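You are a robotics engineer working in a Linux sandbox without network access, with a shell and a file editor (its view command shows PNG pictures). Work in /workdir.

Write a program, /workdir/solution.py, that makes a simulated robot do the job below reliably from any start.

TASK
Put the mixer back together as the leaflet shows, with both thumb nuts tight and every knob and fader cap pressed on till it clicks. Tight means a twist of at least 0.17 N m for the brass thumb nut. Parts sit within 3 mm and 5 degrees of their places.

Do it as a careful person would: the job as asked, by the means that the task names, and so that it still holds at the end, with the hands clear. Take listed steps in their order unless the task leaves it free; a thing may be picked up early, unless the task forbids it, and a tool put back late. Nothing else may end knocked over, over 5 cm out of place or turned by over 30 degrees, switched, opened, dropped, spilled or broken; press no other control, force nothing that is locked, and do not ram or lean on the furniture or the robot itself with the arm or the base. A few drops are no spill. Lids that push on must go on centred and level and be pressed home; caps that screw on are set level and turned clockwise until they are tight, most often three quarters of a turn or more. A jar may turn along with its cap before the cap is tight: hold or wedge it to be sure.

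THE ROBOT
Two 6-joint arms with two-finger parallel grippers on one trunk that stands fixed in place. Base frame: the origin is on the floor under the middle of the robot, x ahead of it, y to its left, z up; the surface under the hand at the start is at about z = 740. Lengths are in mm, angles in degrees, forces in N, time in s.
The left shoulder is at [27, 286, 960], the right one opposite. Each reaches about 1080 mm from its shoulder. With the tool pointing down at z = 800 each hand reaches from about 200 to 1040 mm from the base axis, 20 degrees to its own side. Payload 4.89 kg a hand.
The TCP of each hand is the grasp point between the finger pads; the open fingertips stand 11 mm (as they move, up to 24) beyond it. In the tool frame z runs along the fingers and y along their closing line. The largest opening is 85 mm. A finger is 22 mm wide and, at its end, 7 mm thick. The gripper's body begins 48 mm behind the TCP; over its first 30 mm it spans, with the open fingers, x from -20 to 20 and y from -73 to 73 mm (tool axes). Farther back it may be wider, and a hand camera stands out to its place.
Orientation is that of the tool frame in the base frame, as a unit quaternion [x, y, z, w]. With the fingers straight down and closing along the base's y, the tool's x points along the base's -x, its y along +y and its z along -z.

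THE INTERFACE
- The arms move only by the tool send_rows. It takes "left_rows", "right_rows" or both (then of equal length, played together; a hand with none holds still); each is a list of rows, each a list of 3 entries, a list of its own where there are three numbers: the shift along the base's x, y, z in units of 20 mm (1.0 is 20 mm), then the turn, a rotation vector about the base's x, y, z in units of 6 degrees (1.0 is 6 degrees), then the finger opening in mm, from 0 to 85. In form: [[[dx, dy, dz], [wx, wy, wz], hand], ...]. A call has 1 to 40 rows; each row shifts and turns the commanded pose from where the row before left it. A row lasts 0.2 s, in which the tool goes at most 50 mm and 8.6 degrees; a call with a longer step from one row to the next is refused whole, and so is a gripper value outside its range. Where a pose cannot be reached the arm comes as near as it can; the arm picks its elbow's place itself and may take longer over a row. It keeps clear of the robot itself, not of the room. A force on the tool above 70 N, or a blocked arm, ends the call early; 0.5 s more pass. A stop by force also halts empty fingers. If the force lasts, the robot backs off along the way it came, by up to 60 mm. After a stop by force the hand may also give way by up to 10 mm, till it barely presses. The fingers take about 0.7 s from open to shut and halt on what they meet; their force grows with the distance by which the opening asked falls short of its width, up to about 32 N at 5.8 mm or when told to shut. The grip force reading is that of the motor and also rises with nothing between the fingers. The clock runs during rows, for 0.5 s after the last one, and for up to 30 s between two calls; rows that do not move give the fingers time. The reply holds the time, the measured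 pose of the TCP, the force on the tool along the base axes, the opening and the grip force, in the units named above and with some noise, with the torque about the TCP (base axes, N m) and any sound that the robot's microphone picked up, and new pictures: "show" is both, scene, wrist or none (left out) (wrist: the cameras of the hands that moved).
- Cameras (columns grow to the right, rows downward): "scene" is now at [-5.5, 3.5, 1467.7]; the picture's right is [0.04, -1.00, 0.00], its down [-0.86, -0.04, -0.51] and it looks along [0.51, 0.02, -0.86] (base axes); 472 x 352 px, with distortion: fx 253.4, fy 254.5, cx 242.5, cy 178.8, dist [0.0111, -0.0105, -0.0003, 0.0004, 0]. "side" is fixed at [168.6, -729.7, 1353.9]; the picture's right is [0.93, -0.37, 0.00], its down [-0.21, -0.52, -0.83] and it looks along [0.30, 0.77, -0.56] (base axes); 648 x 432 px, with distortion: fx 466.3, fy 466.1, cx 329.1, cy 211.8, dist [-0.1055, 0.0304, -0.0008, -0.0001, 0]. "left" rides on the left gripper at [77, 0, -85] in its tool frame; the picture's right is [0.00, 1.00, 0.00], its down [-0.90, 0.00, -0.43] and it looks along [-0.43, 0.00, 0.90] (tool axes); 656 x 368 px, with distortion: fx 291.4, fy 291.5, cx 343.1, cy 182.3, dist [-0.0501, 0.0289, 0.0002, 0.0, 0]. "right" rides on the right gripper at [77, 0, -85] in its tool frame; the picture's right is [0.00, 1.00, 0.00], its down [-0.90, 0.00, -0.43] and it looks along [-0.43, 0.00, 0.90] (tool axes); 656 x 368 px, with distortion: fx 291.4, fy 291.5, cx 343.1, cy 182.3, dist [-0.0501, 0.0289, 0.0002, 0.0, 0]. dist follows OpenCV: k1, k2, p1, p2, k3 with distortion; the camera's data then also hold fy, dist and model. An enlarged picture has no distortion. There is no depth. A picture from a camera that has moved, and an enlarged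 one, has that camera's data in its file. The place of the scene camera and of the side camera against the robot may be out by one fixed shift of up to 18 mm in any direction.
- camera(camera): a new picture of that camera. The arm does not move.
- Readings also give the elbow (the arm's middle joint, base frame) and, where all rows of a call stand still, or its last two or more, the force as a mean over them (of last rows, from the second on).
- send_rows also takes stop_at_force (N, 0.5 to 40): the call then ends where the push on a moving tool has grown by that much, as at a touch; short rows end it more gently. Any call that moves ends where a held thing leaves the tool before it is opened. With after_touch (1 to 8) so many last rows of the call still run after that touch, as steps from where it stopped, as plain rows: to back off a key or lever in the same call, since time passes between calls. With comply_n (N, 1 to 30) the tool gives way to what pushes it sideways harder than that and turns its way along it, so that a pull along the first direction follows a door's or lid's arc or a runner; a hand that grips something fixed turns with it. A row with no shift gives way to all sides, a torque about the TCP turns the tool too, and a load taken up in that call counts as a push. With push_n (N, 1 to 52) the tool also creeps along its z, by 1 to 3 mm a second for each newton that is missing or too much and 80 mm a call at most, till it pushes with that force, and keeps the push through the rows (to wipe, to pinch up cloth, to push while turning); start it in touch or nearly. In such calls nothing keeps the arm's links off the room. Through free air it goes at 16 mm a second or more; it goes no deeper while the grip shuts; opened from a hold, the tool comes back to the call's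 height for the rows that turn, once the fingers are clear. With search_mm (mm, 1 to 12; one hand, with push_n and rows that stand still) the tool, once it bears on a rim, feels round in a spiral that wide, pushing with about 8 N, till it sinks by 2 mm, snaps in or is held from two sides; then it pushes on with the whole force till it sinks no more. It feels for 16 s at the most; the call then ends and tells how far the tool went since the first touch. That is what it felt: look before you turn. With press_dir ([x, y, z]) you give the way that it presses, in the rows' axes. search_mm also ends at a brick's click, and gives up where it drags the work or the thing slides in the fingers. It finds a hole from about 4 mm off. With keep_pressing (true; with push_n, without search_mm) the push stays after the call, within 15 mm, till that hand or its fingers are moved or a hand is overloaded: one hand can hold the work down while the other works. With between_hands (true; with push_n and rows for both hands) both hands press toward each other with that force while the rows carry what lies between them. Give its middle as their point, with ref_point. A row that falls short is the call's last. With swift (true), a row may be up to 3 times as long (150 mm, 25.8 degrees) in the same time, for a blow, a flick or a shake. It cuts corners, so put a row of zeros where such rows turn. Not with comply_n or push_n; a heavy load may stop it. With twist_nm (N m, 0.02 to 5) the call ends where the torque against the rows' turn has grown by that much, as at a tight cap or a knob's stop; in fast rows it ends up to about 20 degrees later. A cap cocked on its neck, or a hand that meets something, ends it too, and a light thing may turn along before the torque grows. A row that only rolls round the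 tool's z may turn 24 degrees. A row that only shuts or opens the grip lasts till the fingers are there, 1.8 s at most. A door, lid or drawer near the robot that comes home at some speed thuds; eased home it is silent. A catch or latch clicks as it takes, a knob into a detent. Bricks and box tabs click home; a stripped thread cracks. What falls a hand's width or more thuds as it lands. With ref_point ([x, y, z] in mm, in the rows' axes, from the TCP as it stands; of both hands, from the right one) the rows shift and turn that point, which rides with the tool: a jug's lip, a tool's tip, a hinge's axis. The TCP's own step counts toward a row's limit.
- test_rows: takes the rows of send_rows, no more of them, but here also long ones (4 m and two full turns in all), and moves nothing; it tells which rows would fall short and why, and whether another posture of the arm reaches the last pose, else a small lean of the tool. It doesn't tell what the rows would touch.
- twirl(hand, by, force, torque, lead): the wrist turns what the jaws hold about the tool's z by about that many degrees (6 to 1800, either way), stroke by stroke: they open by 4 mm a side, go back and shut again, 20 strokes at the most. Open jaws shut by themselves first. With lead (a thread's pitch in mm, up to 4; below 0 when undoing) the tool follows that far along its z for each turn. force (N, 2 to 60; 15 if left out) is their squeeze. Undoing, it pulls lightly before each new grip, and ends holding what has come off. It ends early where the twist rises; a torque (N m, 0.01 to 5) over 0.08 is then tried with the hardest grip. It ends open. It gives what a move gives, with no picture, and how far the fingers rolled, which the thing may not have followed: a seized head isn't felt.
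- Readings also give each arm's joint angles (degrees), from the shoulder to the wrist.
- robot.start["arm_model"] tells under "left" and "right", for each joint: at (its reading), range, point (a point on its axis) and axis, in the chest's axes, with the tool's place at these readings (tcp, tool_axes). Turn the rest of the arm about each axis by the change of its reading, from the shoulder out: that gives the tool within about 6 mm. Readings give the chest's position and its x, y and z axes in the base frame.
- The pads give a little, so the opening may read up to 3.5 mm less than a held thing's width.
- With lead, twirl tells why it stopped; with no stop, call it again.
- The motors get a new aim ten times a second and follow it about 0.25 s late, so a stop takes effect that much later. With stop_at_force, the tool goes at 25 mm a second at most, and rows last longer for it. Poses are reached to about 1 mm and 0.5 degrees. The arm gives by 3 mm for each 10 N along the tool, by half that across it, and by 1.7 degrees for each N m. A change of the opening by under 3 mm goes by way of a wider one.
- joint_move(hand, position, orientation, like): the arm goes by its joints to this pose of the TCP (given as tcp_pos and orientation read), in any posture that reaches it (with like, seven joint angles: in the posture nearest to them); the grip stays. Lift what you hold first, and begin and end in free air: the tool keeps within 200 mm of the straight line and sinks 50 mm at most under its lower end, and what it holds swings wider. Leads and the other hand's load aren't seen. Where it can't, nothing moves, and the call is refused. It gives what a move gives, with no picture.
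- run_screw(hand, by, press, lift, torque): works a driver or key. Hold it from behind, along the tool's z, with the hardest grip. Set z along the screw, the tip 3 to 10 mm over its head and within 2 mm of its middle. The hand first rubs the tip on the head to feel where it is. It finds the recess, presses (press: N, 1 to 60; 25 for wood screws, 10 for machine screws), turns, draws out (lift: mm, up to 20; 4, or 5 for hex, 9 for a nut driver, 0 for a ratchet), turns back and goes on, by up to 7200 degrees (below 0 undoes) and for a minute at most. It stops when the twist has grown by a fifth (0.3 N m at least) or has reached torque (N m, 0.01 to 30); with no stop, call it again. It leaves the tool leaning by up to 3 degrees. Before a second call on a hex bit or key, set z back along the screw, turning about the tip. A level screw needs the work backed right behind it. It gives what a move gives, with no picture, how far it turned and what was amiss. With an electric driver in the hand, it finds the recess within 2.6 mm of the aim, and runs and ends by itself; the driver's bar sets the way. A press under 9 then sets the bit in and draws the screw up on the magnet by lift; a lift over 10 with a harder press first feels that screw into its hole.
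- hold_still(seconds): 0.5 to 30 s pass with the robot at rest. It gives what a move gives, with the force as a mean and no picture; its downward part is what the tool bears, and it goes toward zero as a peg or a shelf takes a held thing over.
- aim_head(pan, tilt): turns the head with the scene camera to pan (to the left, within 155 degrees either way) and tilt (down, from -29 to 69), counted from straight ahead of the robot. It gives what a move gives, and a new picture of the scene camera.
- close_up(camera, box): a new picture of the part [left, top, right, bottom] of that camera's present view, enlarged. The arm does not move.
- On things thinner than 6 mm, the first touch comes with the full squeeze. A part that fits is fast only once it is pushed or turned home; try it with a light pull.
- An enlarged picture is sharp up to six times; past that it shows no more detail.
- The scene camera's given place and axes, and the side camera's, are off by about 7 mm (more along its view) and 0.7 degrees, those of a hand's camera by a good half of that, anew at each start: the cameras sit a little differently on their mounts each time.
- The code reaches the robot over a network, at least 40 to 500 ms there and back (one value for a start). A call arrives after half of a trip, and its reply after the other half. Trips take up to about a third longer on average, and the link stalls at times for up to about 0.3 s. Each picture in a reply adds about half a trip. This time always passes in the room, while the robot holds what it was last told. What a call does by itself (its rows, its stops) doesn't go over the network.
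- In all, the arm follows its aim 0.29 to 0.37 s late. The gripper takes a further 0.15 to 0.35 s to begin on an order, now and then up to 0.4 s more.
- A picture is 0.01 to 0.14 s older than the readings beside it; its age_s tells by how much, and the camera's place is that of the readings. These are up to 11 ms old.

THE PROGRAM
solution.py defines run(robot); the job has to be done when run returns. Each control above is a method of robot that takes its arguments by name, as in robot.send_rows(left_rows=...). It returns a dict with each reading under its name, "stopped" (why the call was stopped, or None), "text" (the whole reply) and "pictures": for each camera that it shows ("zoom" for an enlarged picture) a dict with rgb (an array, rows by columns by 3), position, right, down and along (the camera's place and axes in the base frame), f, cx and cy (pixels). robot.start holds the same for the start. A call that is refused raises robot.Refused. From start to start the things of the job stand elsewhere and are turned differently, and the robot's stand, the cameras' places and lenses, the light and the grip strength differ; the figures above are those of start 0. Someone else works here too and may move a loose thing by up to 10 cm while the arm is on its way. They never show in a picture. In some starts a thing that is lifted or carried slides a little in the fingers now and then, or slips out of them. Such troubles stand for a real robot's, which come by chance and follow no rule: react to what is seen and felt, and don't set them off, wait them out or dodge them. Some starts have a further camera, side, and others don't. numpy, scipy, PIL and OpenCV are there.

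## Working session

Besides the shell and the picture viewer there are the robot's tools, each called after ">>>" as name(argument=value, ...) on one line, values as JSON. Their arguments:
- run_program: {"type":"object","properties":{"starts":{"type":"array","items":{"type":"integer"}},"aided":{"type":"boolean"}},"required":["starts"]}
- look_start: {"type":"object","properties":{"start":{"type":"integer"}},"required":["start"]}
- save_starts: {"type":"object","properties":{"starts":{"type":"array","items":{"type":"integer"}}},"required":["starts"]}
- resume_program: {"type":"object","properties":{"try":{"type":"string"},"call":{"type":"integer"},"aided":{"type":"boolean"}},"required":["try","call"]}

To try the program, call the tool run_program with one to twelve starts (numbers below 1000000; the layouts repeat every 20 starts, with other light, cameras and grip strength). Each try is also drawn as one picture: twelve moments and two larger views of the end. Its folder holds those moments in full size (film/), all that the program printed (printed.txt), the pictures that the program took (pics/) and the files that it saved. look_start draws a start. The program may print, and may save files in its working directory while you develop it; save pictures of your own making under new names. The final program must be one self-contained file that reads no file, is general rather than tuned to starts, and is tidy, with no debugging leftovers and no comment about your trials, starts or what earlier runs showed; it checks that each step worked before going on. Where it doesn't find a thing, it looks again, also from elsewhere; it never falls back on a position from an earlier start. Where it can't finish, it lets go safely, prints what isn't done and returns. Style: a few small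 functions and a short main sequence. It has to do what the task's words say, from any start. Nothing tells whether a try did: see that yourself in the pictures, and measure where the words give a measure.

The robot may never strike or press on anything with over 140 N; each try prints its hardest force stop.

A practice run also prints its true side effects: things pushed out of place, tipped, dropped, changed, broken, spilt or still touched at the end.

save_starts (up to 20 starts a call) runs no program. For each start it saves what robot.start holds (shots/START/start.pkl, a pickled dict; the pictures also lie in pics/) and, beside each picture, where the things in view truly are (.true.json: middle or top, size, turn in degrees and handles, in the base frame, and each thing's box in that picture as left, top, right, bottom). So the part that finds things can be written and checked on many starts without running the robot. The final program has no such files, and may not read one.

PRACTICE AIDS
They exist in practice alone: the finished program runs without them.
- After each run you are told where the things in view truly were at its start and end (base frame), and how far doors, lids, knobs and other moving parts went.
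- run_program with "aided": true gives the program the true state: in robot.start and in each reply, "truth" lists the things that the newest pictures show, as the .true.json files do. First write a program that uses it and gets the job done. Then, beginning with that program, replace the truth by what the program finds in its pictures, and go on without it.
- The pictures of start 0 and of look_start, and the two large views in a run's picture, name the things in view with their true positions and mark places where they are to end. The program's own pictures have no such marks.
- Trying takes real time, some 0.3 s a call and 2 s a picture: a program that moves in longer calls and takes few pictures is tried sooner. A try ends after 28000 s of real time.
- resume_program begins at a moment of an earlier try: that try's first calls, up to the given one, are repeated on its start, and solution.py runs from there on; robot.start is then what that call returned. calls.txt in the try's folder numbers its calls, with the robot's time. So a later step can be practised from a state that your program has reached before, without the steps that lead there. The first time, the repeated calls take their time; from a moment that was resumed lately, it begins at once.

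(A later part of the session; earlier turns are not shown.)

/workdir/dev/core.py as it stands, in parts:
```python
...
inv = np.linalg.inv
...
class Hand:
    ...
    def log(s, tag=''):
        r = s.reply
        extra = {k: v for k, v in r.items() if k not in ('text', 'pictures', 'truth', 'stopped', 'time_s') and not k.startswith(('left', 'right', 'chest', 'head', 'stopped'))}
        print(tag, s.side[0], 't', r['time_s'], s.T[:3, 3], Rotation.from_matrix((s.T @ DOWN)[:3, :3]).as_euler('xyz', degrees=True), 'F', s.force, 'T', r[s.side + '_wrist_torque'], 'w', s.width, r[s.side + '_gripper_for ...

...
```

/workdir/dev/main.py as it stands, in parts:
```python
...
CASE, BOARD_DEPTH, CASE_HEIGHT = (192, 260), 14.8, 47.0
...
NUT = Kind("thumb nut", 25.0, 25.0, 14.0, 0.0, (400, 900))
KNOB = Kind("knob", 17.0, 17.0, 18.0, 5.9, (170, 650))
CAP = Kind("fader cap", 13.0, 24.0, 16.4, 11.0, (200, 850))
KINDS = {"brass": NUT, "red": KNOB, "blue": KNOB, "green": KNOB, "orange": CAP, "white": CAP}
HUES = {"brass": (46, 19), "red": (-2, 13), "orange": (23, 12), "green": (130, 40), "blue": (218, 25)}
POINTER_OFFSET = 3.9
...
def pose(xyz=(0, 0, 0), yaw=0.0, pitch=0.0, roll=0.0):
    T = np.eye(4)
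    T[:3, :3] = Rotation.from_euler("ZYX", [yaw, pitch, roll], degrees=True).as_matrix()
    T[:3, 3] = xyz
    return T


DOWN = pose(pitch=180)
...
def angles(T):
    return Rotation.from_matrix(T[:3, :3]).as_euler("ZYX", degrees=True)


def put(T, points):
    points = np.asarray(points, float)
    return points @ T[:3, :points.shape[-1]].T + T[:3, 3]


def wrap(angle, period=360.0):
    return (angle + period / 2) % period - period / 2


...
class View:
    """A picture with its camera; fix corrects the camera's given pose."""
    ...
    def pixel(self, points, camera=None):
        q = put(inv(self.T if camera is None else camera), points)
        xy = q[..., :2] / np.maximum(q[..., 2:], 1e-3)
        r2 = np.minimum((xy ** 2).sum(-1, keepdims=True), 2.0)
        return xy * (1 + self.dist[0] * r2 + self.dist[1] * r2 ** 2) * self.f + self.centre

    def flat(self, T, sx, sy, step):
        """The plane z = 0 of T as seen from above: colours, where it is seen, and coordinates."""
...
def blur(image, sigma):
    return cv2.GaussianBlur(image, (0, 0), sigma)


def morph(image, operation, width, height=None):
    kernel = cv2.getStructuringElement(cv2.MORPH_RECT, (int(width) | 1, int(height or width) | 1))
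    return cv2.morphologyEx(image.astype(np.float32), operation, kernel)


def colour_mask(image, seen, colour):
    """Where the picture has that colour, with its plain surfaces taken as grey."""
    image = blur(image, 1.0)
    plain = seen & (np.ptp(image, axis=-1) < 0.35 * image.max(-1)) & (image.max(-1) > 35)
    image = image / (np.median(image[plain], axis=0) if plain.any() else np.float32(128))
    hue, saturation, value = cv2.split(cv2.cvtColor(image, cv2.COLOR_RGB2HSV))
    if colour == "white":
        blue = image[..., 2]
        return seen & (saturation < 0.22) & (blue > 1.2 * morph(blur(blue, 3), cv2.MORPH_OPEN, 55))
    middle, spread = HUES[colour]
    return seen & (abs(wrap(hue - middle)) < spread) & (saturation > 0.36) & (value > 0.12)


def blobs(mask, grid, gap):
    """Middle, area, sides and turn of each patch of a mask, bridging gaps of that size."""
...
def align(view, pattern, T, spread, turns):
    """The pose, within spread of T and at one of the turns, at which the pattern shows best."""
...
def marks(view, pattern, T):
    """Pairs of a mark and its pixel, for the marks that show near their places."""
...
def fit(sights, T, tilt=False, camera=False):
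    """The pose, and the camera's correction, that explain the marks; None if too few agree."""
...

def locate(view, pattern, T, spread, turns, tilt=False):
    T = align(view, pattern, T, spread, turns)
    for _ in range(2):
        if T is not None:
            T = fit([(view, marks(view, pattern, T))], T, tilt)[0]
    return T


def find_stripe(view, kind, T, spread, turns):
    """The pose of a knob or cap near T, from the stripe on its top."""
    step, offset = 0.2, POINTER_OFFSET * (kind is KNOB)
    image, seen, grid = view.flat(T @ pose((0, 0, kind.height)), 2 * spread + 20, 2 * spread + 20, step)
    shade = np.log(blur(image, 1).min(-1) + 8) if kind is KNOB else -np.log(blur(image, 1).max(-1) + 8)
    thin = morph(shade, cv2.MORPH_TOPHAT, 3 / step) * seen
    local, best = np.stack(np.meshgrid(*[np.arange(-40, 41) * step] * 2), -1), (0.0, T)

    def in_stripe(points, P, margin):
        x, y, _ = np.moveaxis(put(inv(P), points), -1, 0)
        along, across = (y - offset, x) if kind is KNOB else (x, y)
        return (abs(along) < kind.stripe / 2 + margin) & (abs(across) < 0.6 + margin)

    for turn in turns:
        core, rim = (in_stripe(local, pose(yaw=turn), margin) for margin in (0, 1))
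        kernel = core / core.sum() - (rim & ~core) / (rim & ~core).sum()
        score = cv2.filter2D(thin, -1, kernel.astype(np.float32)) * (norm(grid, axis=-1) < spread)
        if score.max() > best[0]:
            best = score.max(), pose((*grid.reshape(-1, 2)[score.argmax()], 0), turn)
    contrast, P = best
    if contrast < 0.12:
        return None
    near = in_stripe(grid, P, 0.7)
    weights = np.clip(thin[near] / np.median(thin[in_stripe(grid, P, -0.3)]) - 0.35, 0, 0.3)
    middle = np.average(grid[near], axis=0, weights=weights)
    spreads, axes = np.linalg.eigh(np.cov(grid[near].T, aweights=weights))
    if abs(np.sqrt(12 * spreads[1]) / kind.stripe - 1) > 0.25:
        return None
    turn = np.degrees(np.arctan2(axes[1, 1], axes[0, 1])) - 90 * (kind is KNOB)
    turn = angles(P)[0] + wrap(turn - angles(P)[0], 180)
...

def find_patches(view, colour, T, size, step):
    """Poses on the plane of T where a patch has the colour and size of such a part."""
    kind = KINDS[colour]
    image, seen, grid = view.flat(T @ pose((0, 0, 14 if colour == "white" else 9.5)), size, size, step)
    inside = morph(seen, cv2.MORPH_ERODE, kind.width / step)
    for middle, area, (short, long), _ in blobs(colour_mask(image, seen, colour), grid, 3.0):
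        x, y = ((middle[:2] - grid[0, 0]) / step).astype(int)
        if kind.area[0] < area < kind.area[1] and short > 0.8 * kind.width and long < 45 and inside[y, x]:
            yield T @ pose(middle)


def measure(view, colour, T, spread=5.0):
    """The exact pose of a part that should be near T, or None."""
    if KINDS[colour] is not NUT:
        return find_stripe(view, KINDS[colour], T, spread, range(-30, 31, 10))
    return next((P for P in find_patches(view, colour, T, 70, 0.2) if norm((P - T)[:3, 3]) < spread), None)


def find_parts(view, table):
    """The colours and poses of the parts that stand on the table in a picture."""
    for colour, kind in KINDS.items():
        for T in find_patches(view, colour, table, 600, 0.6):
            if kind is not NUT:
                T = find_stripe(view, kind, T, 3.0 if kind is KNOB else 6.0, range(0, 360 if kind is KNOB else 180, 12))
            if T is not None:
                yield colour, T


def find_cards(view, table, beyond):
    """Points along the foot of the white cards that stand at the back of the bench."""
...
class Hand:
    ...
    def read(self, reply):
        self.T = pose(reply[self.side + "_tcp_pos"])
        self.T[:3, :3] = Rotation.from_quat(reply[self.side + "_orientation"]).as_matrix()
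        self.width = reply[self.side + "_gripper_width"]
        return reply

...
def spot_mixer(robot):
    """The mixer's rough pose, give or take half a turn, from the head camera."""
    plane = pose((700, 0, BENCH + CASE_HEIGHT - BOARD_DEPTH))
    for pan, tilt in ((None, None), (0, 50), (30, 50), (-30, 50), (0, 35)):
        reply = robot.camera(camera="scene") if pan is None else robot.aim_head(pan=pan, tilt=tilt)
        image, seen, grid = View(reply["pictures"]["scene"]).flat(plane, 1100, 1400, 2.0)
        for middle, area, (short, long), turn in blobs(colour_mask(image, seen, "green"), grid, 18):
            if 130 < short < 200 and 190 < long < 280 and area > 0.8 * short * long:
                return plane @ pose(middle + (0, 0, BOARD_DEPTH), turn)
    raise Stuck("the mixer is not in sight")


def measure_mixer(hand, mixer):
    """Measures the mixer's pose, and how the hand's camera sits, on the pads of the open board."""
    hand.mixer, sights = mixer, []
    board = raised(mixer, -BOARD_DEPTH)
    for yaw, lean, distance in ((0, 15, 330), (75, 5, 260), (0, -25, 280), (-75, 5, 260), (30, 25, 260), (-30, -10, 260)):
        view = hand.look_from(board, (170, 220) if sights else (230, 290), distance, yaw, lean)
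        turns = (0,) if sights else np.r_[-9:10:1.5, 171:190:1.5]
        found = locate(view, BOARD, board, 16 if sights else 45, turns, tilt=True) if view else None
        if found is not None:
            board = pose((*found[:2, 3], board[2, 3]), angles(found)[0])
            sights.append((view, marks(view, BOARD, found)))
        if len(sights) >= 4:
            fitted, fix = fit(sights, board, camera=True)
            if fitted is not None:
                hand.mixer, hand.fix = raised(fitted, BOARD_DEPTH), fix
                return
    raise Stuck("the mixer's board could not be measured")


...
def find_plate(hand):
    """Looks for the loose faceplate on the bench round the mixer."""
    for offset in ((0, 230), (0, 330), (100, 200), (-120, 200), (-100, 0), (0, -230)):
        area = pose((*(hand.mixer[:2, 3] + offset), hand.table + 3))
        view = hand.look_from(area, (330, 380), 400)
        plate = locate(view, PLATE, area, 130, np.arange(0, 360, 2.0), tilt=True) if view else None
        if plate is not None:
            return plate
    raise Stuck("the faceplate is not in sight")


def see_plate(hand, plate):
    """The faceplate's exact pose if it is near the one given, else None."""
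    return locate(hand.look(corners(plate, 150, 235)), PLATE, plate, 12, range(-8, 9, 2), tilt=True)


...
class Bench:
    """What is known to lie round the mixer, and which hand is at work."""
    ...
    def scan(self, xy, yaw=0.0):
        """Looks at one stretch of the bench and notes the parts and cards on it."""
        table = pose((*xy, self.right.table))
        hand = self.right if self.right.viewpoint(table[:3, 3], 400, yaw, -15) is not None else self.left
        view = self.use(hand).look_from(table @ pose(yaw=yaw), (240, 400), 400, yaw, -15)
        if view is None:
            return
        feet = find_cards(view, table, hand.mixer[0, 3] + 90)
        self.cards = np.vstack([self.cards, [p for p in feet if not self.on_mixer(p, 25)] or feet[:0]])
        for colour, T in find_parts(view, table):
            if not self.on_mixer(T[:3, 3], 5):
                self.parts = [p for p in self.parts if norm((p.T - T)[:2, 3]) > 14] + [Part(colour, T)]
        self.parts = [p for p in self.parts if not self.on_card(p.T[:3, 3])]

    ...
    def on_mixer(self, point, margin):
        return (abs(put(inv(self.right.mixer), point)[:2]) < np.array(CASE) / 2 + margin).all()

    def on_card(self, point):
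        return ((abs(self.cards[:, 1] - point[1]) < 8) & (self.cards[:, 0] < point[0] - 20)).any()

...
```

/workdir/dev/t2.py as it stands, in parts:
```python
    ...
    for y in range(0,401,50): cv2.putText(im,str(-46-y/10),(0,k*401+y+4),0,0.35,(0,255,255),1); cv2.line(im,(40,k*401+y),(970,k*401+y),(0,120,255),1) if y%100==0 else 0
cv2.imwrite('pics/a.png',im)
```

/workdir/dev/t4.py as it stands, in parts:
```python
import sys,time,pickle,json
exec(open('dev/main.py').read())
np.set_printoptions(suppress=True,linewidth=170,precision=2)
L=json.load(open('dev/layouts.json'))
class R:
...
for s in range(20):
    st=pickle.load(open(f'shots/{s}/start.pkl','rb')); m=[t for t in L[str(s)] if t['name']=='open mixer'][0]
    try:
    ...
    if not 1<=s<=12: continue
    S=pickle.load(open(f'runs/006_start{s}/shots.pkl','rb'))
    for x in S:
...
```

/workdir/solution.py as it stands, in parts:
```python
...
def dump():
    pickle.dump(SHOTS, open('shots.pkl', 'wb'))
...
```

```bash
cd /workdir; python3 - <<'E'
s=open('dev/main.py').read()
s=s.replace('''    T = align(view, pattern, T, spread, turns)
    for _ in range(2):
        if T is not None:
            T = fit([(view, marks(view, pattern, T))], T, tilt)[0]
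    return T
''','''    """The pattern's pose in one picture, or None; the second round starts from the right plane."""
    for trials in (turns, (0,)):
        if T is not None:
            T = align(view, pattern, T, spread, trials)
            T = fit([(view, marks(view, pattern, T))], T, tilt=True)[0]
    return T
''').replace('def locate(view, pattern, T, spread, turns, tilt=False)','def locate(view, pattern, T, spread, turns)').replace('turns, tilt=True)','turns)').replace('2.0), tilt=True)','2.0))').replace('9, 2), tilt=True)','9, 2))')
open('dev/main.py','w').write(s)
t=open('dev/t4.py').read().replace(',True)',')'); open('dev/t4.py','w').write(t)
E
python3 dev/t4.py | grep board | awk '{print $2,$3,$4,$(NF-1)}' | tr '\n' ';'
cat > dev/t5.py <<'E'
import sys,time,pickle,json
exec(open('dev/main.py').read())
np.set_printoptions(suppress=True,linewidth=170,precision=1)
L=json.load(open('dev/layouts.json')); tiles=[]
COL={'red':(0,0,255),'blue':(255,0,0),'green':(0,255,0),'brass':(0,255,255),'orange':(0,128,255),'white':(255,255,255)}
for s in range(1,13):
    m=[t for t in L[str(s)] if t['name']=='open mixer'][0]; M=pose((*m['centre'][:2],787),m['yaw'])
    S=pickle.load(open(f'runs/006_start{s}/shots.pkl','rb')); out=[]; C=pose((M[0,3]+30,M[1,3]-130,740),-90)
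    mos=None; found=[]; feet=[]; t=time.time()
    for x in S:
        if x['tag']!='parts': continue
        v=View(x['pic']); im,seen,g=v.flat(C,720,640,1.5)
        mos=im*seen[...,None] if mos is None else np.where(seen[...,None],im,mos)
        c=v.T[:3,3]+v.T[:3,2]*(740-v.T[2,3])/v.T[2,2]; table=pose(c)
        found+=[(c,T) for c,T in find_parts(v,table) if not (abs(put(inv(M),T[:3,3])[:2])<(101,135)).all()]
        feet+=list(find_cards(v,table,M[0,3]+90))
    im=mos[::-1].clip(0,255).astype(np.uint8)[...,::-1].copy(); px=lambda p:(lambda q:(int(q[0]/1.5+240),int(213-q[1]/1.5)))(put(inv(C),p))
    for p in feet: cv2.circle(im,px(p),1,(255,0,255),-1)
    errs=[]
    for c,T in found:
        cv2.circle(im,px(T[:3,3]),13,COL[c],1); cv2.line(im,px(T[:3,3]),px(put(T,(0,25,0))),COL[c],1)
        tt=[t for t in L[str(s)] if t['name'].startswith(c) and norm(np.array(t['centre'][:2])-T[:2,3])<15]
        if tt and c!='brass': errs.append(wrap(angles(T)[0]-tt[0]['yaw']))
    print(s,len(found),np.array(errs).round(),round(time.time()-t,1))
    cv2.putText(im,str(s),(4,16),0,0.6,(0,255,255),1); tiles.append(im)
cv2.imwrite('pics/a.png',np.vstack([np.hstack(tiles[i:i+4]) for i in range(0,12,4)]))
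E
python3 dev/t5.py
```

```text
(array([-5.43, 0.83, 5.2 19);(array([0.6 , 2.39, 20);(array([ 2.26, -2.57, 18);(array([-2.13, -3.4 , 17);(array([-4.34, -0.14, 4.13]), 19);(array([-0.79, 1.68, 4.36]), 20);(array([-4.67, 2.25, 2.01]), 19);(array([1.28, 4.12, 2.98]), 18);(array([-7.2 , -1.31, 19);(array([-3.57, 5.57, 10.07]), 18);(array([-1.41, 3.88, 3.51]), 18);(array([0.98, 1.5 , 18);(array([-7.38, -2.15, 7.29]), 18);(array([-6.34, 5.4 , 16);(array([ 3.1 , 19);(array([ 0.48, -4.7 20);(array([-2.42, 1.25, 7.59]), 19);(array([-0.77, 2.73, 8.13]), 18);(array([-2.23, 4.43, -0.13]), 19);(array([3.63, 3. , 20);(array([ 5.22, -1.32, 19);(array([ 1.92, -4.94, 19);(array([-1.64, -0.48, -9.01]), 19);(array([-1.94, -1.02, -8.64]), 18);1 36 [-1.  0. -0. -1. -1. -0. -1. -0.  1.  0. -2.  0. -1. -0. -3. -0. -1.  0.  0.  1.  2.] 9.8
2 32 [-2. -1.  0. -0.  1. -1. -0.  0. -1. -1. -0. -1. -1. -2.  2. -1.  0.  0. -1. -0.  0.  0.] 8.2
3 40 [ 0. -1. -1. -1.  0.  0.  0. -1.  0. -0. -0.  1.  1.  0.  1. -2.  1.  2.  3.  1. -0.  1.] 8.0
4 41 [ 1.  1.  1. -1.  1.  1.  0. -0.  2.  0.  1. -0. -0. -0.  3.  0.  0. -0.  0. -0. -0. -0. -5.  1.] 8.2
5 41 [ 2.  1. -0.  2. -0.  1.  1.  0.  0.  1.  1.  2.  1.  3.  1.  1.  0. -2. -1.  0.  2.  0.  1.  1. 13.  1.] 8.2
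6 34 [-2. -0. -0.  1.  1. -1. -1. -0. -0.  0. -0. -0. -0.  0. -0.  0. -0. -1. -1. -1.  1.  0. -0.  1. -0.] 8.2
7 39 [ 1.  4.  1. -3. -0.  1. -4.  1. -1.  1.  1. -0. -1. -0. -1. -3. -0. -1. -4. -1. -7. -3.  2.  6.] 8.8
8 34 [ 0.  1. -1.  1. -1.  1. -0.  0. -1. -0. -2. -1. -1.  1.  0. -1.  1.  0. -1. -1. -0.  1.] 8.2
9 35 [-0. -1.  0.  0. -1.  1. -2.  2.  1. -1.  1.  1. -0. -0.  0.  1. -0.  3. -1.  0.  0. -1. -1. -1.] 8.7
10 33 [-1. -0. -0. -0.  1. -1.  0. -0. -0. -2.  0. -1. -1.  0. -0. -1. -0.  1.  0. -1.] 8.5
11 42 [ 1.  1.  2.  5.  2.  0.  2.  1. -1.  1.  1.  0. -0.  1. -2.  0.  3.  0.  2.  2. -2.  0. -1.  0.  3.] 9.3
12 40 [-0. -0.  1.  1. -1. -0.  0. -2. -1.  1.  1. -0. -0. -0.  0.  0. -1.  1. -2.  0. -2. -0.  1. -1.  0.] 9.4
```

View /workdir/pics/a.png

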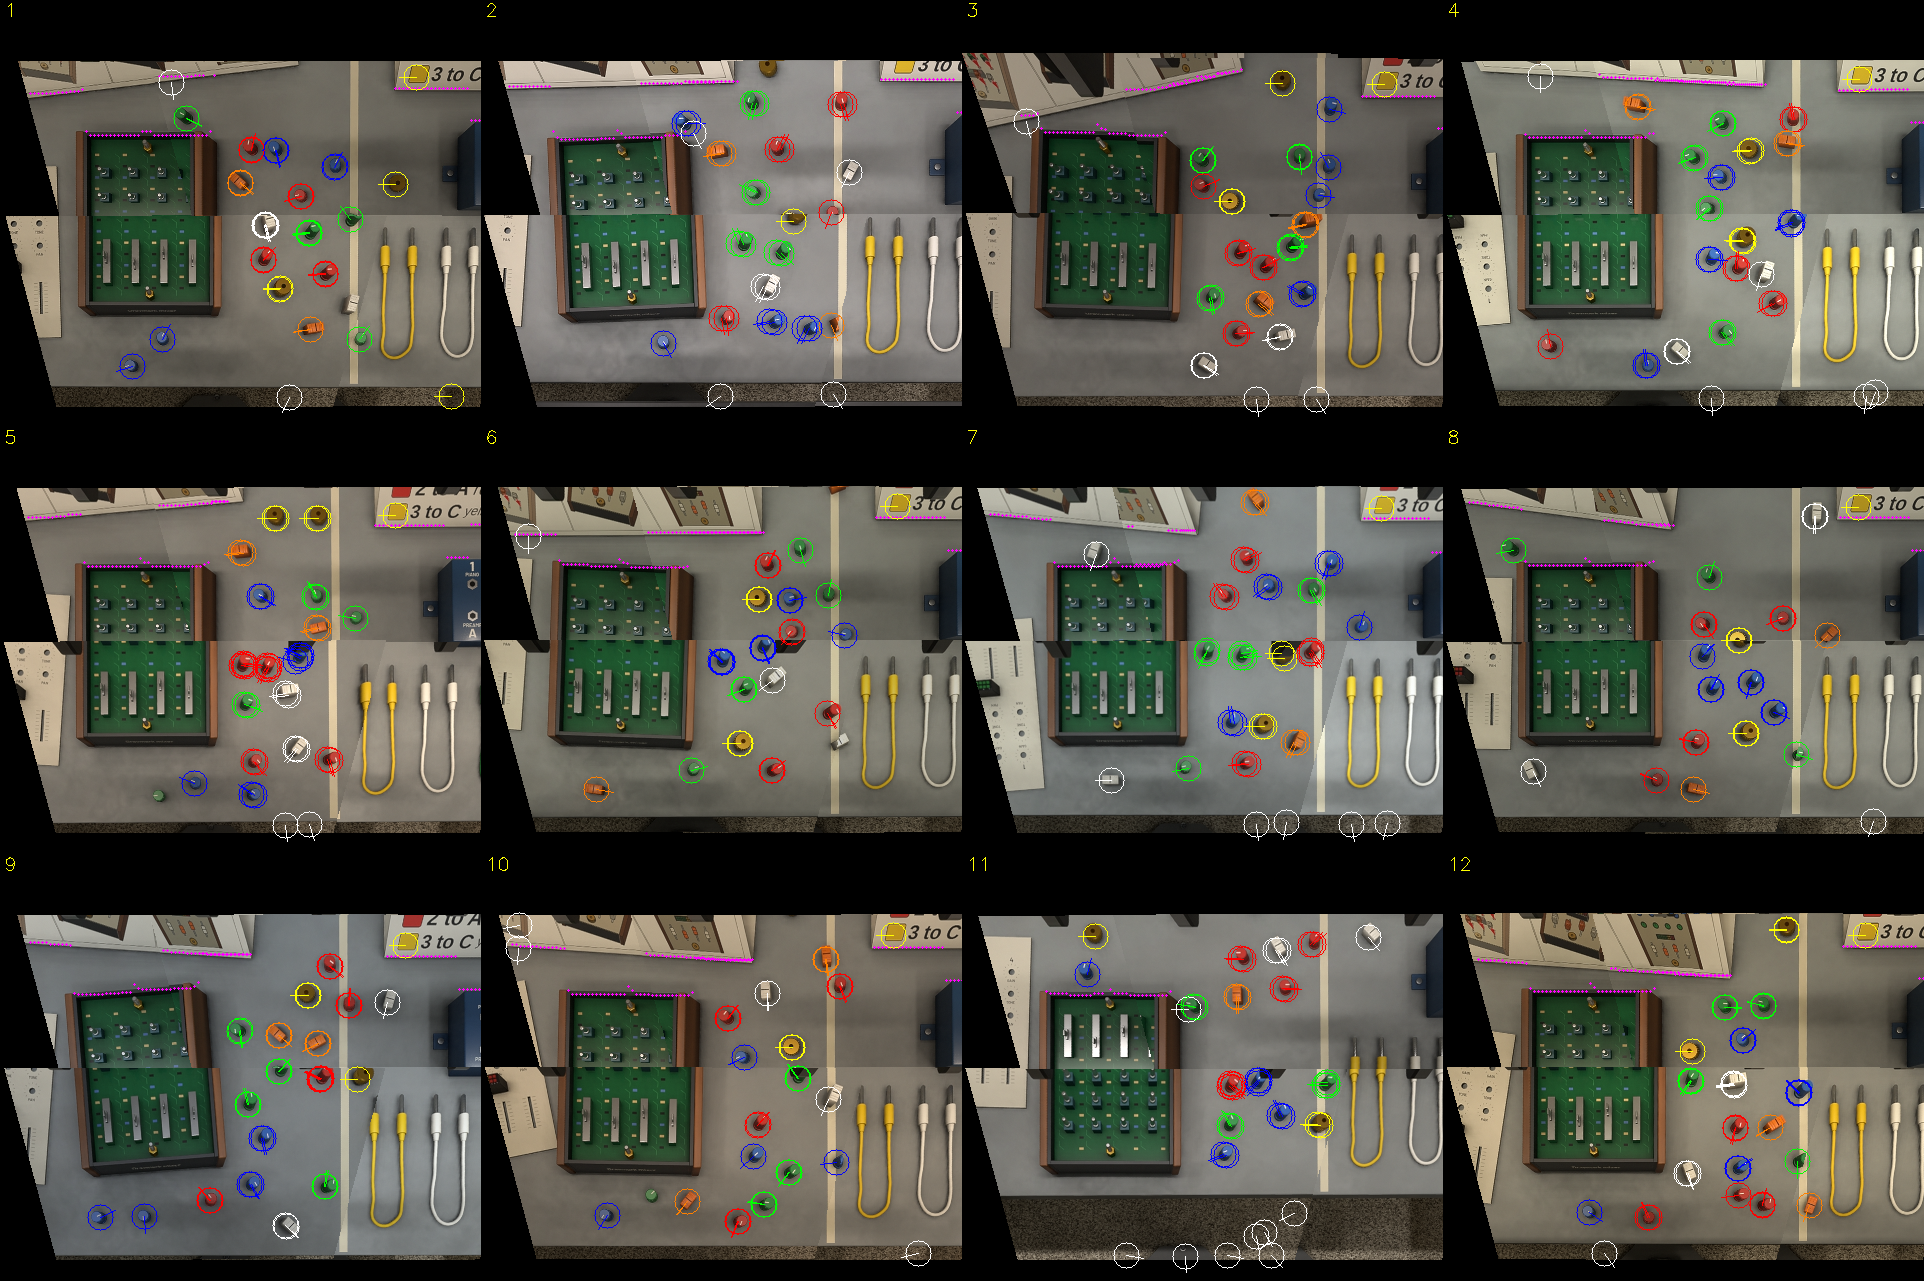

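```bash
cd /workdir; cat > dev/t6.py <<'E'
import sys,time,pickle,json
src=open('dev/main.py').read().replace('''    contrast, P = best
''','''    contrast, P = best
    global CON; CON=contrast
''').replace('saturation < 0.22','saturation < 0.16').replace('(saturation > 0.36)','(saturation > (0.22 if KINDS[colour] is KNOB else 0.36))')
exec(src)
np.set_printoptions(suppress=True,linewidth=170,precision=2)
L=json.load(open('dev/layouts.json')); crops=[]; cons={c:[] for c in KINDS}
for s in range(1,13):
    m=[t for t in L[str(s)] if t['name']=='open mixer'][0]; M=pose((*m['centre'][:2],787),m['yaw'])
    for x in pickle.load(open(f'runs/006_start{s}/shots.pkl','rb')):
        if x['tag']!='parts': continue
        v=View(x['pic']); c=v.T[:3,3]+v.T[:3,2]*(740-v.T[2,3])/v.T[2,2]; table=pose(c)
        for colour in ('white','orange'):
          for T in find_patches(v,colour,table,600,0.6):
            if (abs(put(inv(M),T[:3,3])[:2])<(101,135)).all(): continue
            P=find_stripe(v,CAP,T,6.0,range(0,180,12))
            if P is None: continue
            cons[colour].append(round(float(CON),2))
            if colour=='orange': continue
            im,seen,g=v.flat(P@pose((0,0,16.4)),44,44,0.4); ax,ay=abs(g[...,0]),abs(g[...,1])
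            top=im[(ax<4.5)&(ay>2.5)&(ay<10)]; rim=im[(np.maximum(ax-6.5,ay-12)>3)]
            r=np.median(top,0)/np.median(rim,0); lo=np.percentile(top[:,2],10)/np.median(rim[:,2])
            im=im.clip(0,255).astype(np.uint8)[...,::-1].copy()
            cv2.putText(im,'%d c%.2f'%(s,CON),(2,11),0,0.4,(0,255,255),1); cv2.putText(im,'r%.2f b%.2f l%.2f'%(r[0],r[2],lo),(0,106),0,0.36,(0,255,0),1); crops.append(im)
print(sorted(cons['orange']))
while len(crops)%14: crops.append(crops[0]*0)
cv2.imwrite('pics/a.png',np.vstack([np.hstack(crops[i:i+14]) for i in range(0,len(crops),14)]))
E
python3 dev/t6.py
```

```text
[0.17, 0.19, 0.22, 0.22, 0.23, 0.26, 0.26, 0.26, 0.29, 0.3, 0.31, 0.31, 0.32, 0.32, 0.33, 0.33, 0.33, 0.34, 0.35, 0.35, 0.35, 0.36, 0.36, 0.36, 0.41, 0.41, 0.41, 0.41, 0.42, 0.42, 0.42, 0.42, 0.42, 0.43, 0.43, 0.44, 0.45, 0.45, 0.47, 0.48, 0.5, 0.51]
```

View /workdir/pics/a.png

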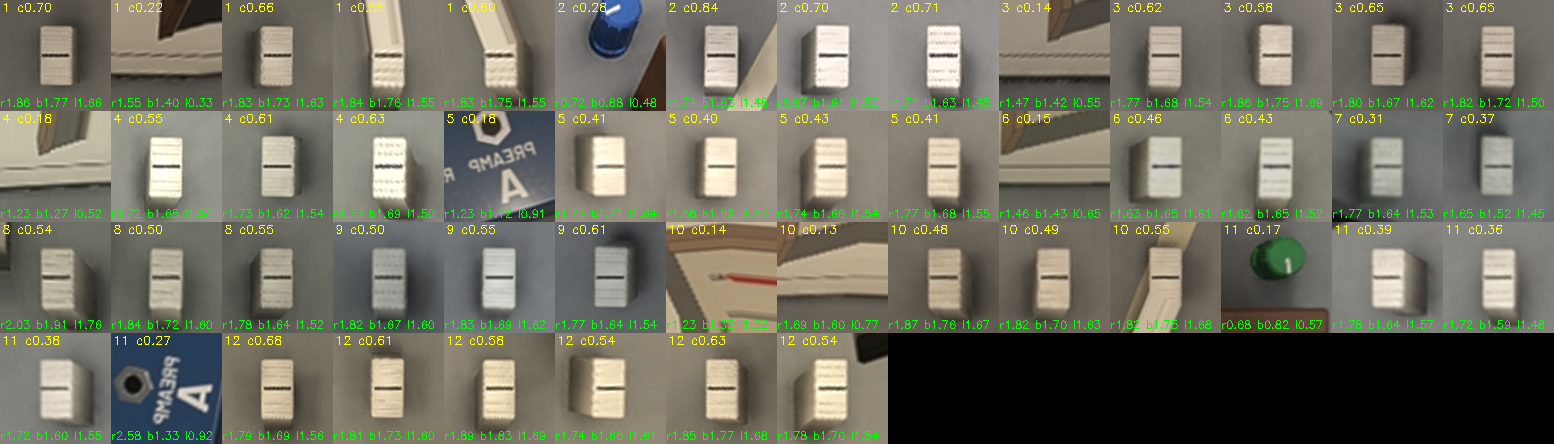

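```bash
cd /workdir; cat > dev/ed.py <<'E'
import re
def edit(pairs, path='dev/main.py'):
    s=open(path).read()
    for a,b in pairs:
        assert s.count(a)==1,(s.count(a),a)
        s=s.replace(a,b)
    open(path,'w').write(s)
def redefine(name, text, path='dev/main.py'):
    """replace a top-level def or a method (by indentation of text)"""
    s=open(path).read(); text=text.strip('\n')+'\n'; ind=re.match(' *',text).group()
    m=re.search(r'^%s(def|class) %s\b.*\n((%s .*|)\n)*'%(ind,name,ind),s,re.M); assert m,name
    tail=len(m.group())-len(m.group().rstrip('\n'))-1
    s=s[:m.start()]+(text+'\n'*tail if text.strip() else '')+s[m.end():]
    open(path,'w').write(s)
E
python3 - <<'E'
import sys; sys.path.insert(0,'dev')
from ed import *
redefine('flat','''
    def flat(self, T, sx, sy, step, layer=None):
        """The plane z = 0 of T as seen from above: colours (or a layer), where it is seen, and coordinates."""
        axes = [np.arange(-round(s / 2 / step), round(s / 2 / step) + 1) * step for s in (sx, sy)]
        grid = np.stack(np.meshgrid(*axes), -1)
        uv = self.pixel(put(T, grid)).astype(np.float32)
        seen = ((uv > 0) & (uv < self.size - 1)).all(-1)
        if layer is not None:
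            return cv2.remap(layer.astype(np.float32), uv, None, cv2.INTER_LINEAR) > 0.5, seen, grid
        image = cv2.remap(self.rgb, uv, None, cv2.INTER_CUBIC, borderMode=cv2.BORDER_REPLICATE)
        return image.astype(np.float32), seen, grid

    def mask(self, colour):
        """Where the picture has that colour, with its plain surfaces taken as grey."""
        image = blur(self.rgb.astype(np.float32), 0.8)
        plain = (np.ptp(image, axis=-1) < 0.35 * image.max(-1)) & (image.max(-1) > 35)
        image /= np.median(image[plain], axis=0) if plain.any() else 128
        hue, saturation, value = cv2.split(cv2.cvtColor(image, cv2.COLOR_RGB2HSV))
        if colour == "white":
            blue = image[..., 2]
            return (saturation < 0.17) & (blue > 1.4 * morph(morph(blue, cv2.MORPH_CLOSE, 9), cv2.MORPH_OPEN, 55))
        middle, spread, least = HUES[colour]
        return (abs(wrap(hue - middle)) < spread) & (saturation > least) & (value > 0.12)
''')
redefine('colour_mask','')
redefine('find_patches','''
def find_patches(view, colour, T, size, step):
    """Poses on the plane of T where a patch has the colour and size of such a part."""
    kind = KINDS[colour]
    plane = T @ pose((0, 0, 15 if colour == "white" else 9.5))
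    mask, seen, grid = view.flat(plane, size, size, step, view.mask(colour))
    inside = morph(seen, cv2.MORPH_ERODE, kind.width / step)
    for middle, area, (short, long), _ in blobs(mask, grid, 3.0):
        x, y = ((middle[:2] - grid[0, 0]) / step).astype(int)
        if kind.area[0] < area < kind.area[1] and short > 0.8 * kind.width and long < 45 and inside[y, x]:
            if kind is not NUT or area < 0.88 * short * long:
                yield T @ pose(middle)
''')
redefine('find_parts','''
def find_parts(view, table):
    """The colours and poses of the parts that stand on the table in a picture."""
    for colour, kind in KINDS.items():
        mask = view.mask(colour)
        for T in find_patches(view, colour, table, 600, 0.75):
            if kind is not NUT:
                T = find_stripe(view, kind, T, 3.0 if kind is KNOB else 6.0, range(0, 360 if kind is KNOB else 180, 12))
            if T is not None and view.flat(T @ pose((0, 0, kind.height)), 9, 0.7 * kind.length, 0.5, mask)[0].mean() > 0.6:
                yield colour, T
''')
redefine('find_cards','''
def find_cards(view, table):
    """Points where, going away from the robot, a long cream edge begins: the foot of a standing card."""
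    image, seen, grid = view.flat(table, 600, 600, 2.0)
    cream = blur(3 * np.log(image[..., 0] + 10) - 2 * np.log(image[..., 2] + 10), 0.8)
    rise = morph(cream, cv2.MORPH_DILATE, 3, 1) - np.roll(morph(cream, cv2.MORPH_DILATE, 3, 1), 5, axis=1)
    edge = morph((rise > 0.17) * morph(seen, cv2.MORPH_ERODE, 15, 1), cv2.MORPH_OPEN, 1, 19)
    return put(table, grid[::3, ::2][edge[::3, ::2] > 0])
''')
edit([('HUES = {"brass": (46, 19), "red": (-2, 13), "orange": (23, 12), "green": (130, 40), "blue": (218, 25)}',
'''HUES = {"brass": (46, 19, 0.36), "orange": (23, 12, 0.36),  # hue, its spread, least saturation
        "red": (-2, 13, 0.24), "green": (130, 40, 0.22), "blue": (218, 25, 0.24)}'''),
('''        image, seen, grid = View(reply["pictures"]["scene"]).flat(plane, 1100, 1400, 2.0)
        for middle, area, (short, long), turn in blobs(colour_mask(image, seen, "green"), grid, 18):
''','''        view = View(reply["pictures"]["scene"])
        green, _, grid = view.flat(plane, 1100, 1400, 2.0, view.mask("green"))
        for middle, area, (short, long), turn in blobs(green, grid, 18):
'''),
('''        feet = find_cards(view, table, hand.mixer[0, 3] + 90)
        self.cards = np.vstack([self.cards, [p for p in feet if not self.on_mixer(p, 25)] or feet[:0]])
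''','''        feet = [p for p in find_cards(view, table) if p[0] > hand.mixer[0, 3] + 130 and not self.on_mixer(p, 25)]
        self.cards = np.vstack([self.cards, *feet])
'''),
('(self.cards[:, 0] < point[0] - 20)','(self.cards[:, 0] < point[0] - 10)'),
])
t=open('dev/t5.py').read().replace('list(find_cards(v,table,M[0,3]+90))','[p for p in find_cards(v,table) if p[0]>M[0,3]+130 and not (abs(put(inv(M),p)[:2])<(121,155)).all()]').replace('np.array(errs).round()','np.abs(errs).max().round()'); open('dev/t5.py','w').write(t)
E
python3 dev/t4.py | grep -v "board\|plate" | tr '\n' ';'; python3 dev/t5.py
```

```text
0 [ 0.29 10.2 ] 0.0;1 [ 8.22 -3.3 ] 0.0;2 [ 7.83 14.08] 0.2;3 [ 8.98 -4.19] -1.0;4 [-15.86   1.83] 0.0;5 [8.43 1.99] 0.0;6 [  3.92 -11.02] -1.0;7 [ 0.02 -7.  ] 0.0;8 [8.6  2.17] -0.7;9 [-2.48  3.11] 0.1;10 [-5.83 13.21] -0.7;11 [-1.18  0.78] -0.0;12 [  7.66 -12.31] 0.0;13 [ 2.28 -4.86] 1.0;14 [10.16 -3.06] -0.0;15 [2.97 4.7 ] -1.0;16 [25.69  4.72] 0.0;17 [12.2   7.44] 0.0;18 [ -0.34 -11.96] 0.0;19 [19.5  -1.79] -0.3;1 37 3.0 5.8
2 29 2.0 5.7
3 38 4.0 6.0
4 37 3.0 6.2
5 39 13.0 6.4
6 34 2.0 6.2
7 37 7.0 5.9
8 32 2.0 5.8
9 34 3.0 6.5
10 35 2.0 6.3
11 33 6.0 5.9
12 40 2.0 6.1
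```

View /workdir/pics/a.png

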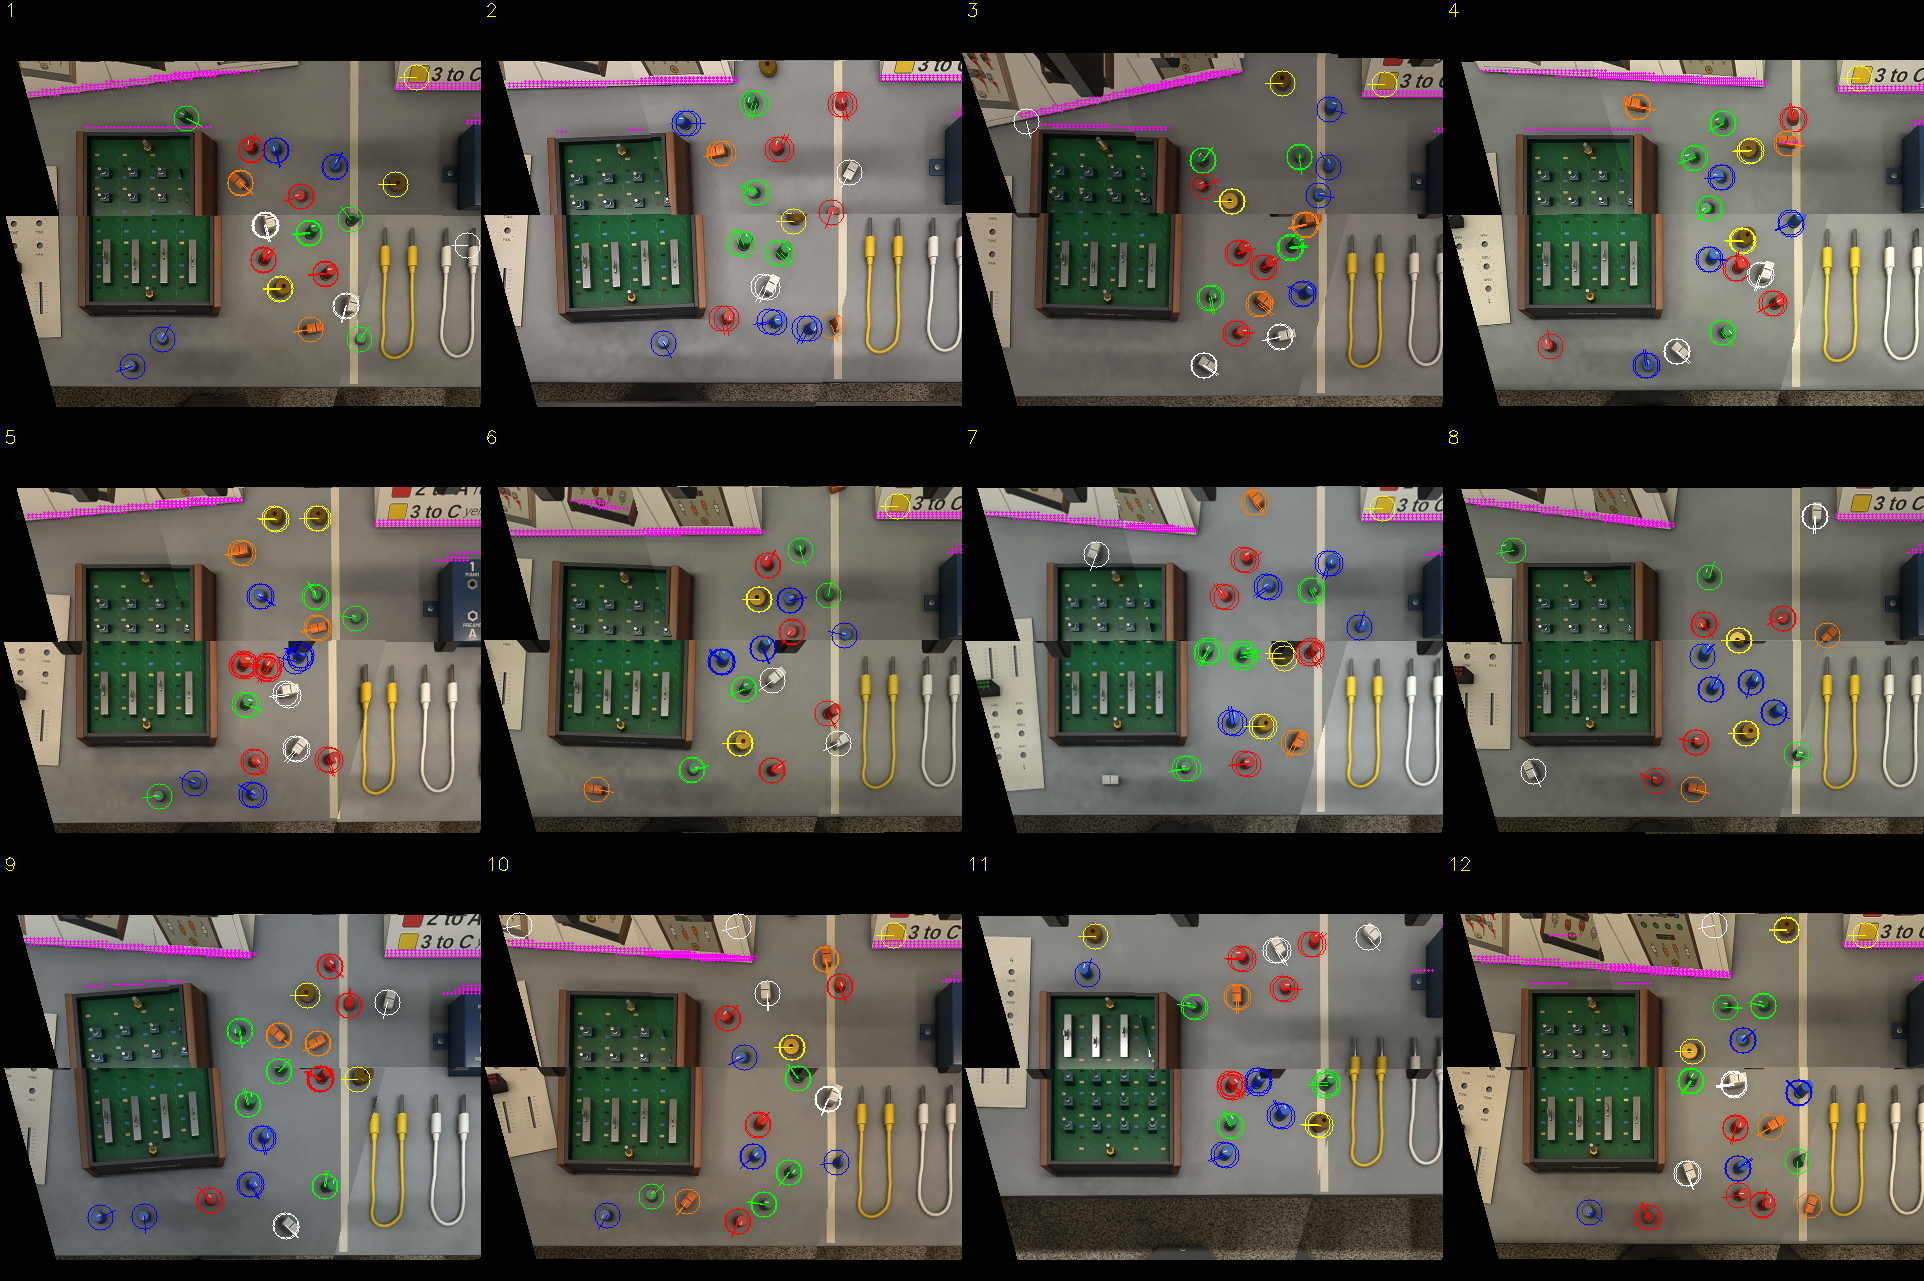

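```bash
cd /workdir; python3 - <<'E'
import sys; sys.path.insert(0,'dev')
from ed import *
redefine('mask','''
    def balanced(self):
        """The picture scaled so that its plain surfaces are grey, of brightness 1."""
        image = blur(self.rgb.astype(np.float32), 0.8)
        plain = (np.ptp(image, axis=-1) < 0.35 * image.max(-1)) & (image.max(-1) > 35)
        return image / (np.median(image[plain], axis=0) if plain.any() else 128)

    def mask(self, colour):
        """Where the picture has that colour."""
        image = self.balanced()
        hue, saturation, value = cv2.split(cv2.cvtColor(image, cv2.COLOR_RGB2HSV))
        if colour == "white":
            blue = image[..., 2]
            return (saturation < 0.17) & (blue > 1.3 * morph(morph(blue, cv2.MORPH_CLOSE, 9), cv2.MORPH_OPEN, 55))
        middle, spread, least = HUES[colour]
        return (abs(wrap(hue - middle)) < spread) & (saturation > least) & (value > 0.12)
''')
redefine('flat','''
    def flat(self, T, sx, sy, step, layer=None):
        """The plane z = 0 of T as seen from above: its colours (or a layer), where it is seen, and coordinates."""
        axes = [np.arange(-round(s / 2 / step), round(s / 2 / step) + 1) * step for s in (sx, sy)]
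        grid = np.stack(np.meshgrid(*axes), -1)
        uv = self.pixel(put(T, grid)).astype(np.float32)
        source = (self.rgb if layer is None else layer).astype(np.float32)
        image = cv2.remap(source, uv, None, cv2.INTER_CUBIC, borderMode=cv2.BORDER_REPLICATE)
        seen = ((uv > 0) & (uv < self.size - 1)).all(-1)
        return np.maximum(image, 0), seen, grid
''')
redefine('find_cards','''
def find_cards(view, table):
    """Points where, going away from the robot, a long cream edge begins: the foot of a standing card."""
    image, seen, grid = view.flat(table, 600, 600, 2.0, view.balanced())
    red, blue = (blur(np.log(image[..., i] + 0.08), 0.8) for i in (0, 2))
    cream = morph(3 * red - 2 * blue, cv2.MORPH_DILATE, 3, 1)
    begins = (cream - np.roll(cream, 5, axis=1) > 0.17) & (np.roll(red - blue, -2, axis=1) > 0.04)
    edge = morph(begins * morph(seen, cv2.MORPH_ERODE, 15, 1), cv2.MORPH_OPEN, 1, 19)
    return put(table, grid[::3, ::2][edge[::3, ::2] > 0])
''')
redefine('find_parts','''
def find_parts(view, table):
    """The colours and poses of the parts that stand on the table in a picture."""
    for colour, kind in KINDS.items():
        mask = view.mask(colour)
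        for T in find_patches(view, colour, table, 600, 0.75):
            if kind is not NUT:
                T = find_stripe(view, colour, T, 3.0 if kind is KNOB else 6.0, range(0, 360 if kind is KNOB else 180, 12))
            if T is not None and view.flat(T @ pose((0, 0, kind.height)), 9, 0.7 * kind.length, 0.5, mask)[0].mean() > 0.6:
                yield colour, T
''')
edit([('blobs(mask, grid, 3.0)','blobs(seen & (mask > 0.5), grid, 3.0)'),
('green, _, grid = view','green, seen, grid = view'),('blobs(green, grid, 18)','blobs(seen & (green > 0.5), grid, 18)'),
('def find_stripe(view, kind, T','def find_stripe(view, colour, T'),
('    step, offset = 0.2, POINTER','    kind = KINDS[colour]\n    step, offset = 0.2, POINTER'),
('contrast < 0.12','contrast < (0.24 if colour == "white" else 0.1)'),
('find_stripe(view, KINDS[colour], T','find_stripe(view, colour, T'),
('(self.cards[:, 0] < point[0] - 10)','(self.cards[:, 0] < point[0] + 4)'),
('if p[0] > hand.mixer[0, 3] + 130 and not self.on_mixer(p, 25)]','if p[0] > hand.mixer[0, 3] + 130 and not hidden(p)]'),
('''        feet = [p for p in find''','''        rim = CASE_HEIGHT / (view.T[2, 3] - hand.table)
        hidden = lambda p: self.on_mixer(p + rim * (view.T[:3, 3] - p), 12)
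        feet = [p for p in find'''),
])
t=open('dev/t5.py').read().replace('not (abs(put(inv(M),p)[:2])<(121,155)).all()]','not (abs(put(inv(M),p+47/(v.T[2,3]-740)*(v.T[:3,3]-p))[:2])<(108,142)).all()]').replace("np.vstack([np.hstack(tiles[i:i+4]) for i in range(0,12,4)]))","cv2.resize(np.vstack([np.hstack(tiles[i:i+4]) for i in range(0,12,4)]),None,fx=0.75,fy=0.75,interpolation=cv2.INTER_AREA))"); open('dev/t5.py','w').write(t)
E
cat > dev/wrap.py <<'E'


# ======== development logging (not part of the final program) ========
import pickle as _pk, sys as _sys, traceback as _tb, builtins as _b
np.set_printoptions(suppress=True, linewidth=200, precision=1)
_LOG, _SHOTS, _ST = open('log.txt', 'w'), [], {'t': 0, 'n': 0}
def log(*a):
    _b.print('%4d %6.1f' % (_ST['n'], _ST['t']), *a, file=_LOG, flush=True)
def sh(T):
    if T is None: return 'None'
    if isinstance(T, np.ndarray) and T.shape == (4, 4): return str(T[:3, 3]) + str(angles(T if T[2, 2] > 0 else T @ DOWN))
    if isinstance(T, Grasp): return 'Grasp %s %s at %s tool %s w%.0f goal %s' % (T.hand.side, T.part.colour, sh(T.part.T), angles(T.part.T @ T.local @ DOWN), T.width, sh(T.goal))
    return str(T)
class _Robot:
    def __init__(s, r): s.r = r; s.start = r.start; s.Refused = r.Refused
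    def __getattr__(s, name):
        f = getattr(s.r, name)
        def call(**k):
            rep = f(**k); _ST['n'] += 1; _ST['t'] = rep.get('time_s', _ST['t'])
            who = [x.name for x in _tb.extract_stack()[:-1] if x.name not in ('send', 'w', 'call', '<genexpr>')]
            opts = {a: b for a, b in k.items() if not a.endswith('_rows') and a != 'box'}
            if name == 'close_up':
                h = _sys._getframe(1).f_locals.get('self'); p = dict(rep['pictures']['zoom'])
                p['rgb'] = cv2.imencode('.jpg', p['rgb'], [1, 97, cv2.IMWRITE_JPEG_SAMPLING_FACTOR, cv2.IMWRITE_JPEG_SAMPLING_FACTOR_444])[1]
                _SHOTS.append(dict(n=_ST['n'], tag='/'.join(who[-3:-1]), side=k['camera'], pic=p, T=h.T, fix=h.fix, mixer=h.mixer, w=h.width, now=_ST.get('now')))
            elif name in ('send_rows', 'twirl'):
                side = k.get('hand') or ('left' if 'left_rows' in k else 'right')
                if opts or rep['stopped'] or rep.get('heard'):
                    extra = {a: b for a, b in rep.items() if a not in ('text', 'pictures', 'truth', 'stopped', 'time_s') and not a.startswith(('left', 'right', 'chest', 'head', 'stopped'))}
                    log('   ', who[-2:], opts, rep[side + '_tcp_pos'], 'F', rep[side + '_wrist_force'], 'w', rep[side + '_gripper_width'], (rep['stopped'] or '')[:130], extra or '')
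            return rep
        return call
def _trace(name, after=None):
    f = globals()[name]
    def w(*a, **k):
        r = f(*a, **k); log(name, sh(r), after(r, *a) if after else ''); return r
    globals()[name] = w
def _m(r, view, colour, T, *a):
    _SHOTS[-1].update(colour=colour, guess=T, found=r)
    return colour + ('' if r is None else ' off %s' % sh(inv(T) @ r))
for _n in ('spot_mixer', 'find_plate', 'see_plate', 'take_plate', 'fit_plate', 'plan', 'free_spot', 'screw_on', 'press_on', 'fit_held'):
    _trace(_n)
_trace('measure', _m)
_trace('take', lambda r, b, g: 'w %.1f' % g.hand.width)
_trace('measure_mixer', lambda r, h, m: '%s %s fix %s' % (h.side, sh(h.mixer), str(h.fix[:3, 3]) + str(angles(h.fix))))
_trace('fit_part', lambda r, b, c, s: '=========== %s %s' % (c, s[:2, 3]))
_scan = Bench.scan
def _scan2(s, *a, **k):
    _scan(s, *a, **k); log('scan', a, len(s.parts), ' '.join('%s%d' % (c[:2], sum(p.colour == c for p in s.parts)) for c in KINDS), len(s.cards)); _ST['bench'] = s
Bench.scan = _scan2
_run = run
def run(robot):
    try:
        (globals().get('experiment') or _run)(_Robot(robot))
    except Exception:
        log(_tb.format_exc()); print(_tb.format_exc()[-600:])
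    finally:
        _pk.dump(_SHOTS, open('shots.pkl', 'wb'))
E
cat > dev/build.sh <<'E'
cd /workdir; cat dev/main.py dev/wrap.py $@ > solution.py; python3 -m py_compile solution.py
E
sh dev/build.sh; python3 dev/t5.py
```

```text
1 34 3.0 5.8
2 29 2.0 5.9
3 37 3.0 6.1
4 38 5.0 6.1
5 39 13.0 6.1
6 35 2.0 6.2
7 38 7.0 6.6
8 31 2.0 6.3
9 34 5.0 6.9
10 31 2.0 6.6
11 32 6.0 6.7
12 39 2.0 7.3
```

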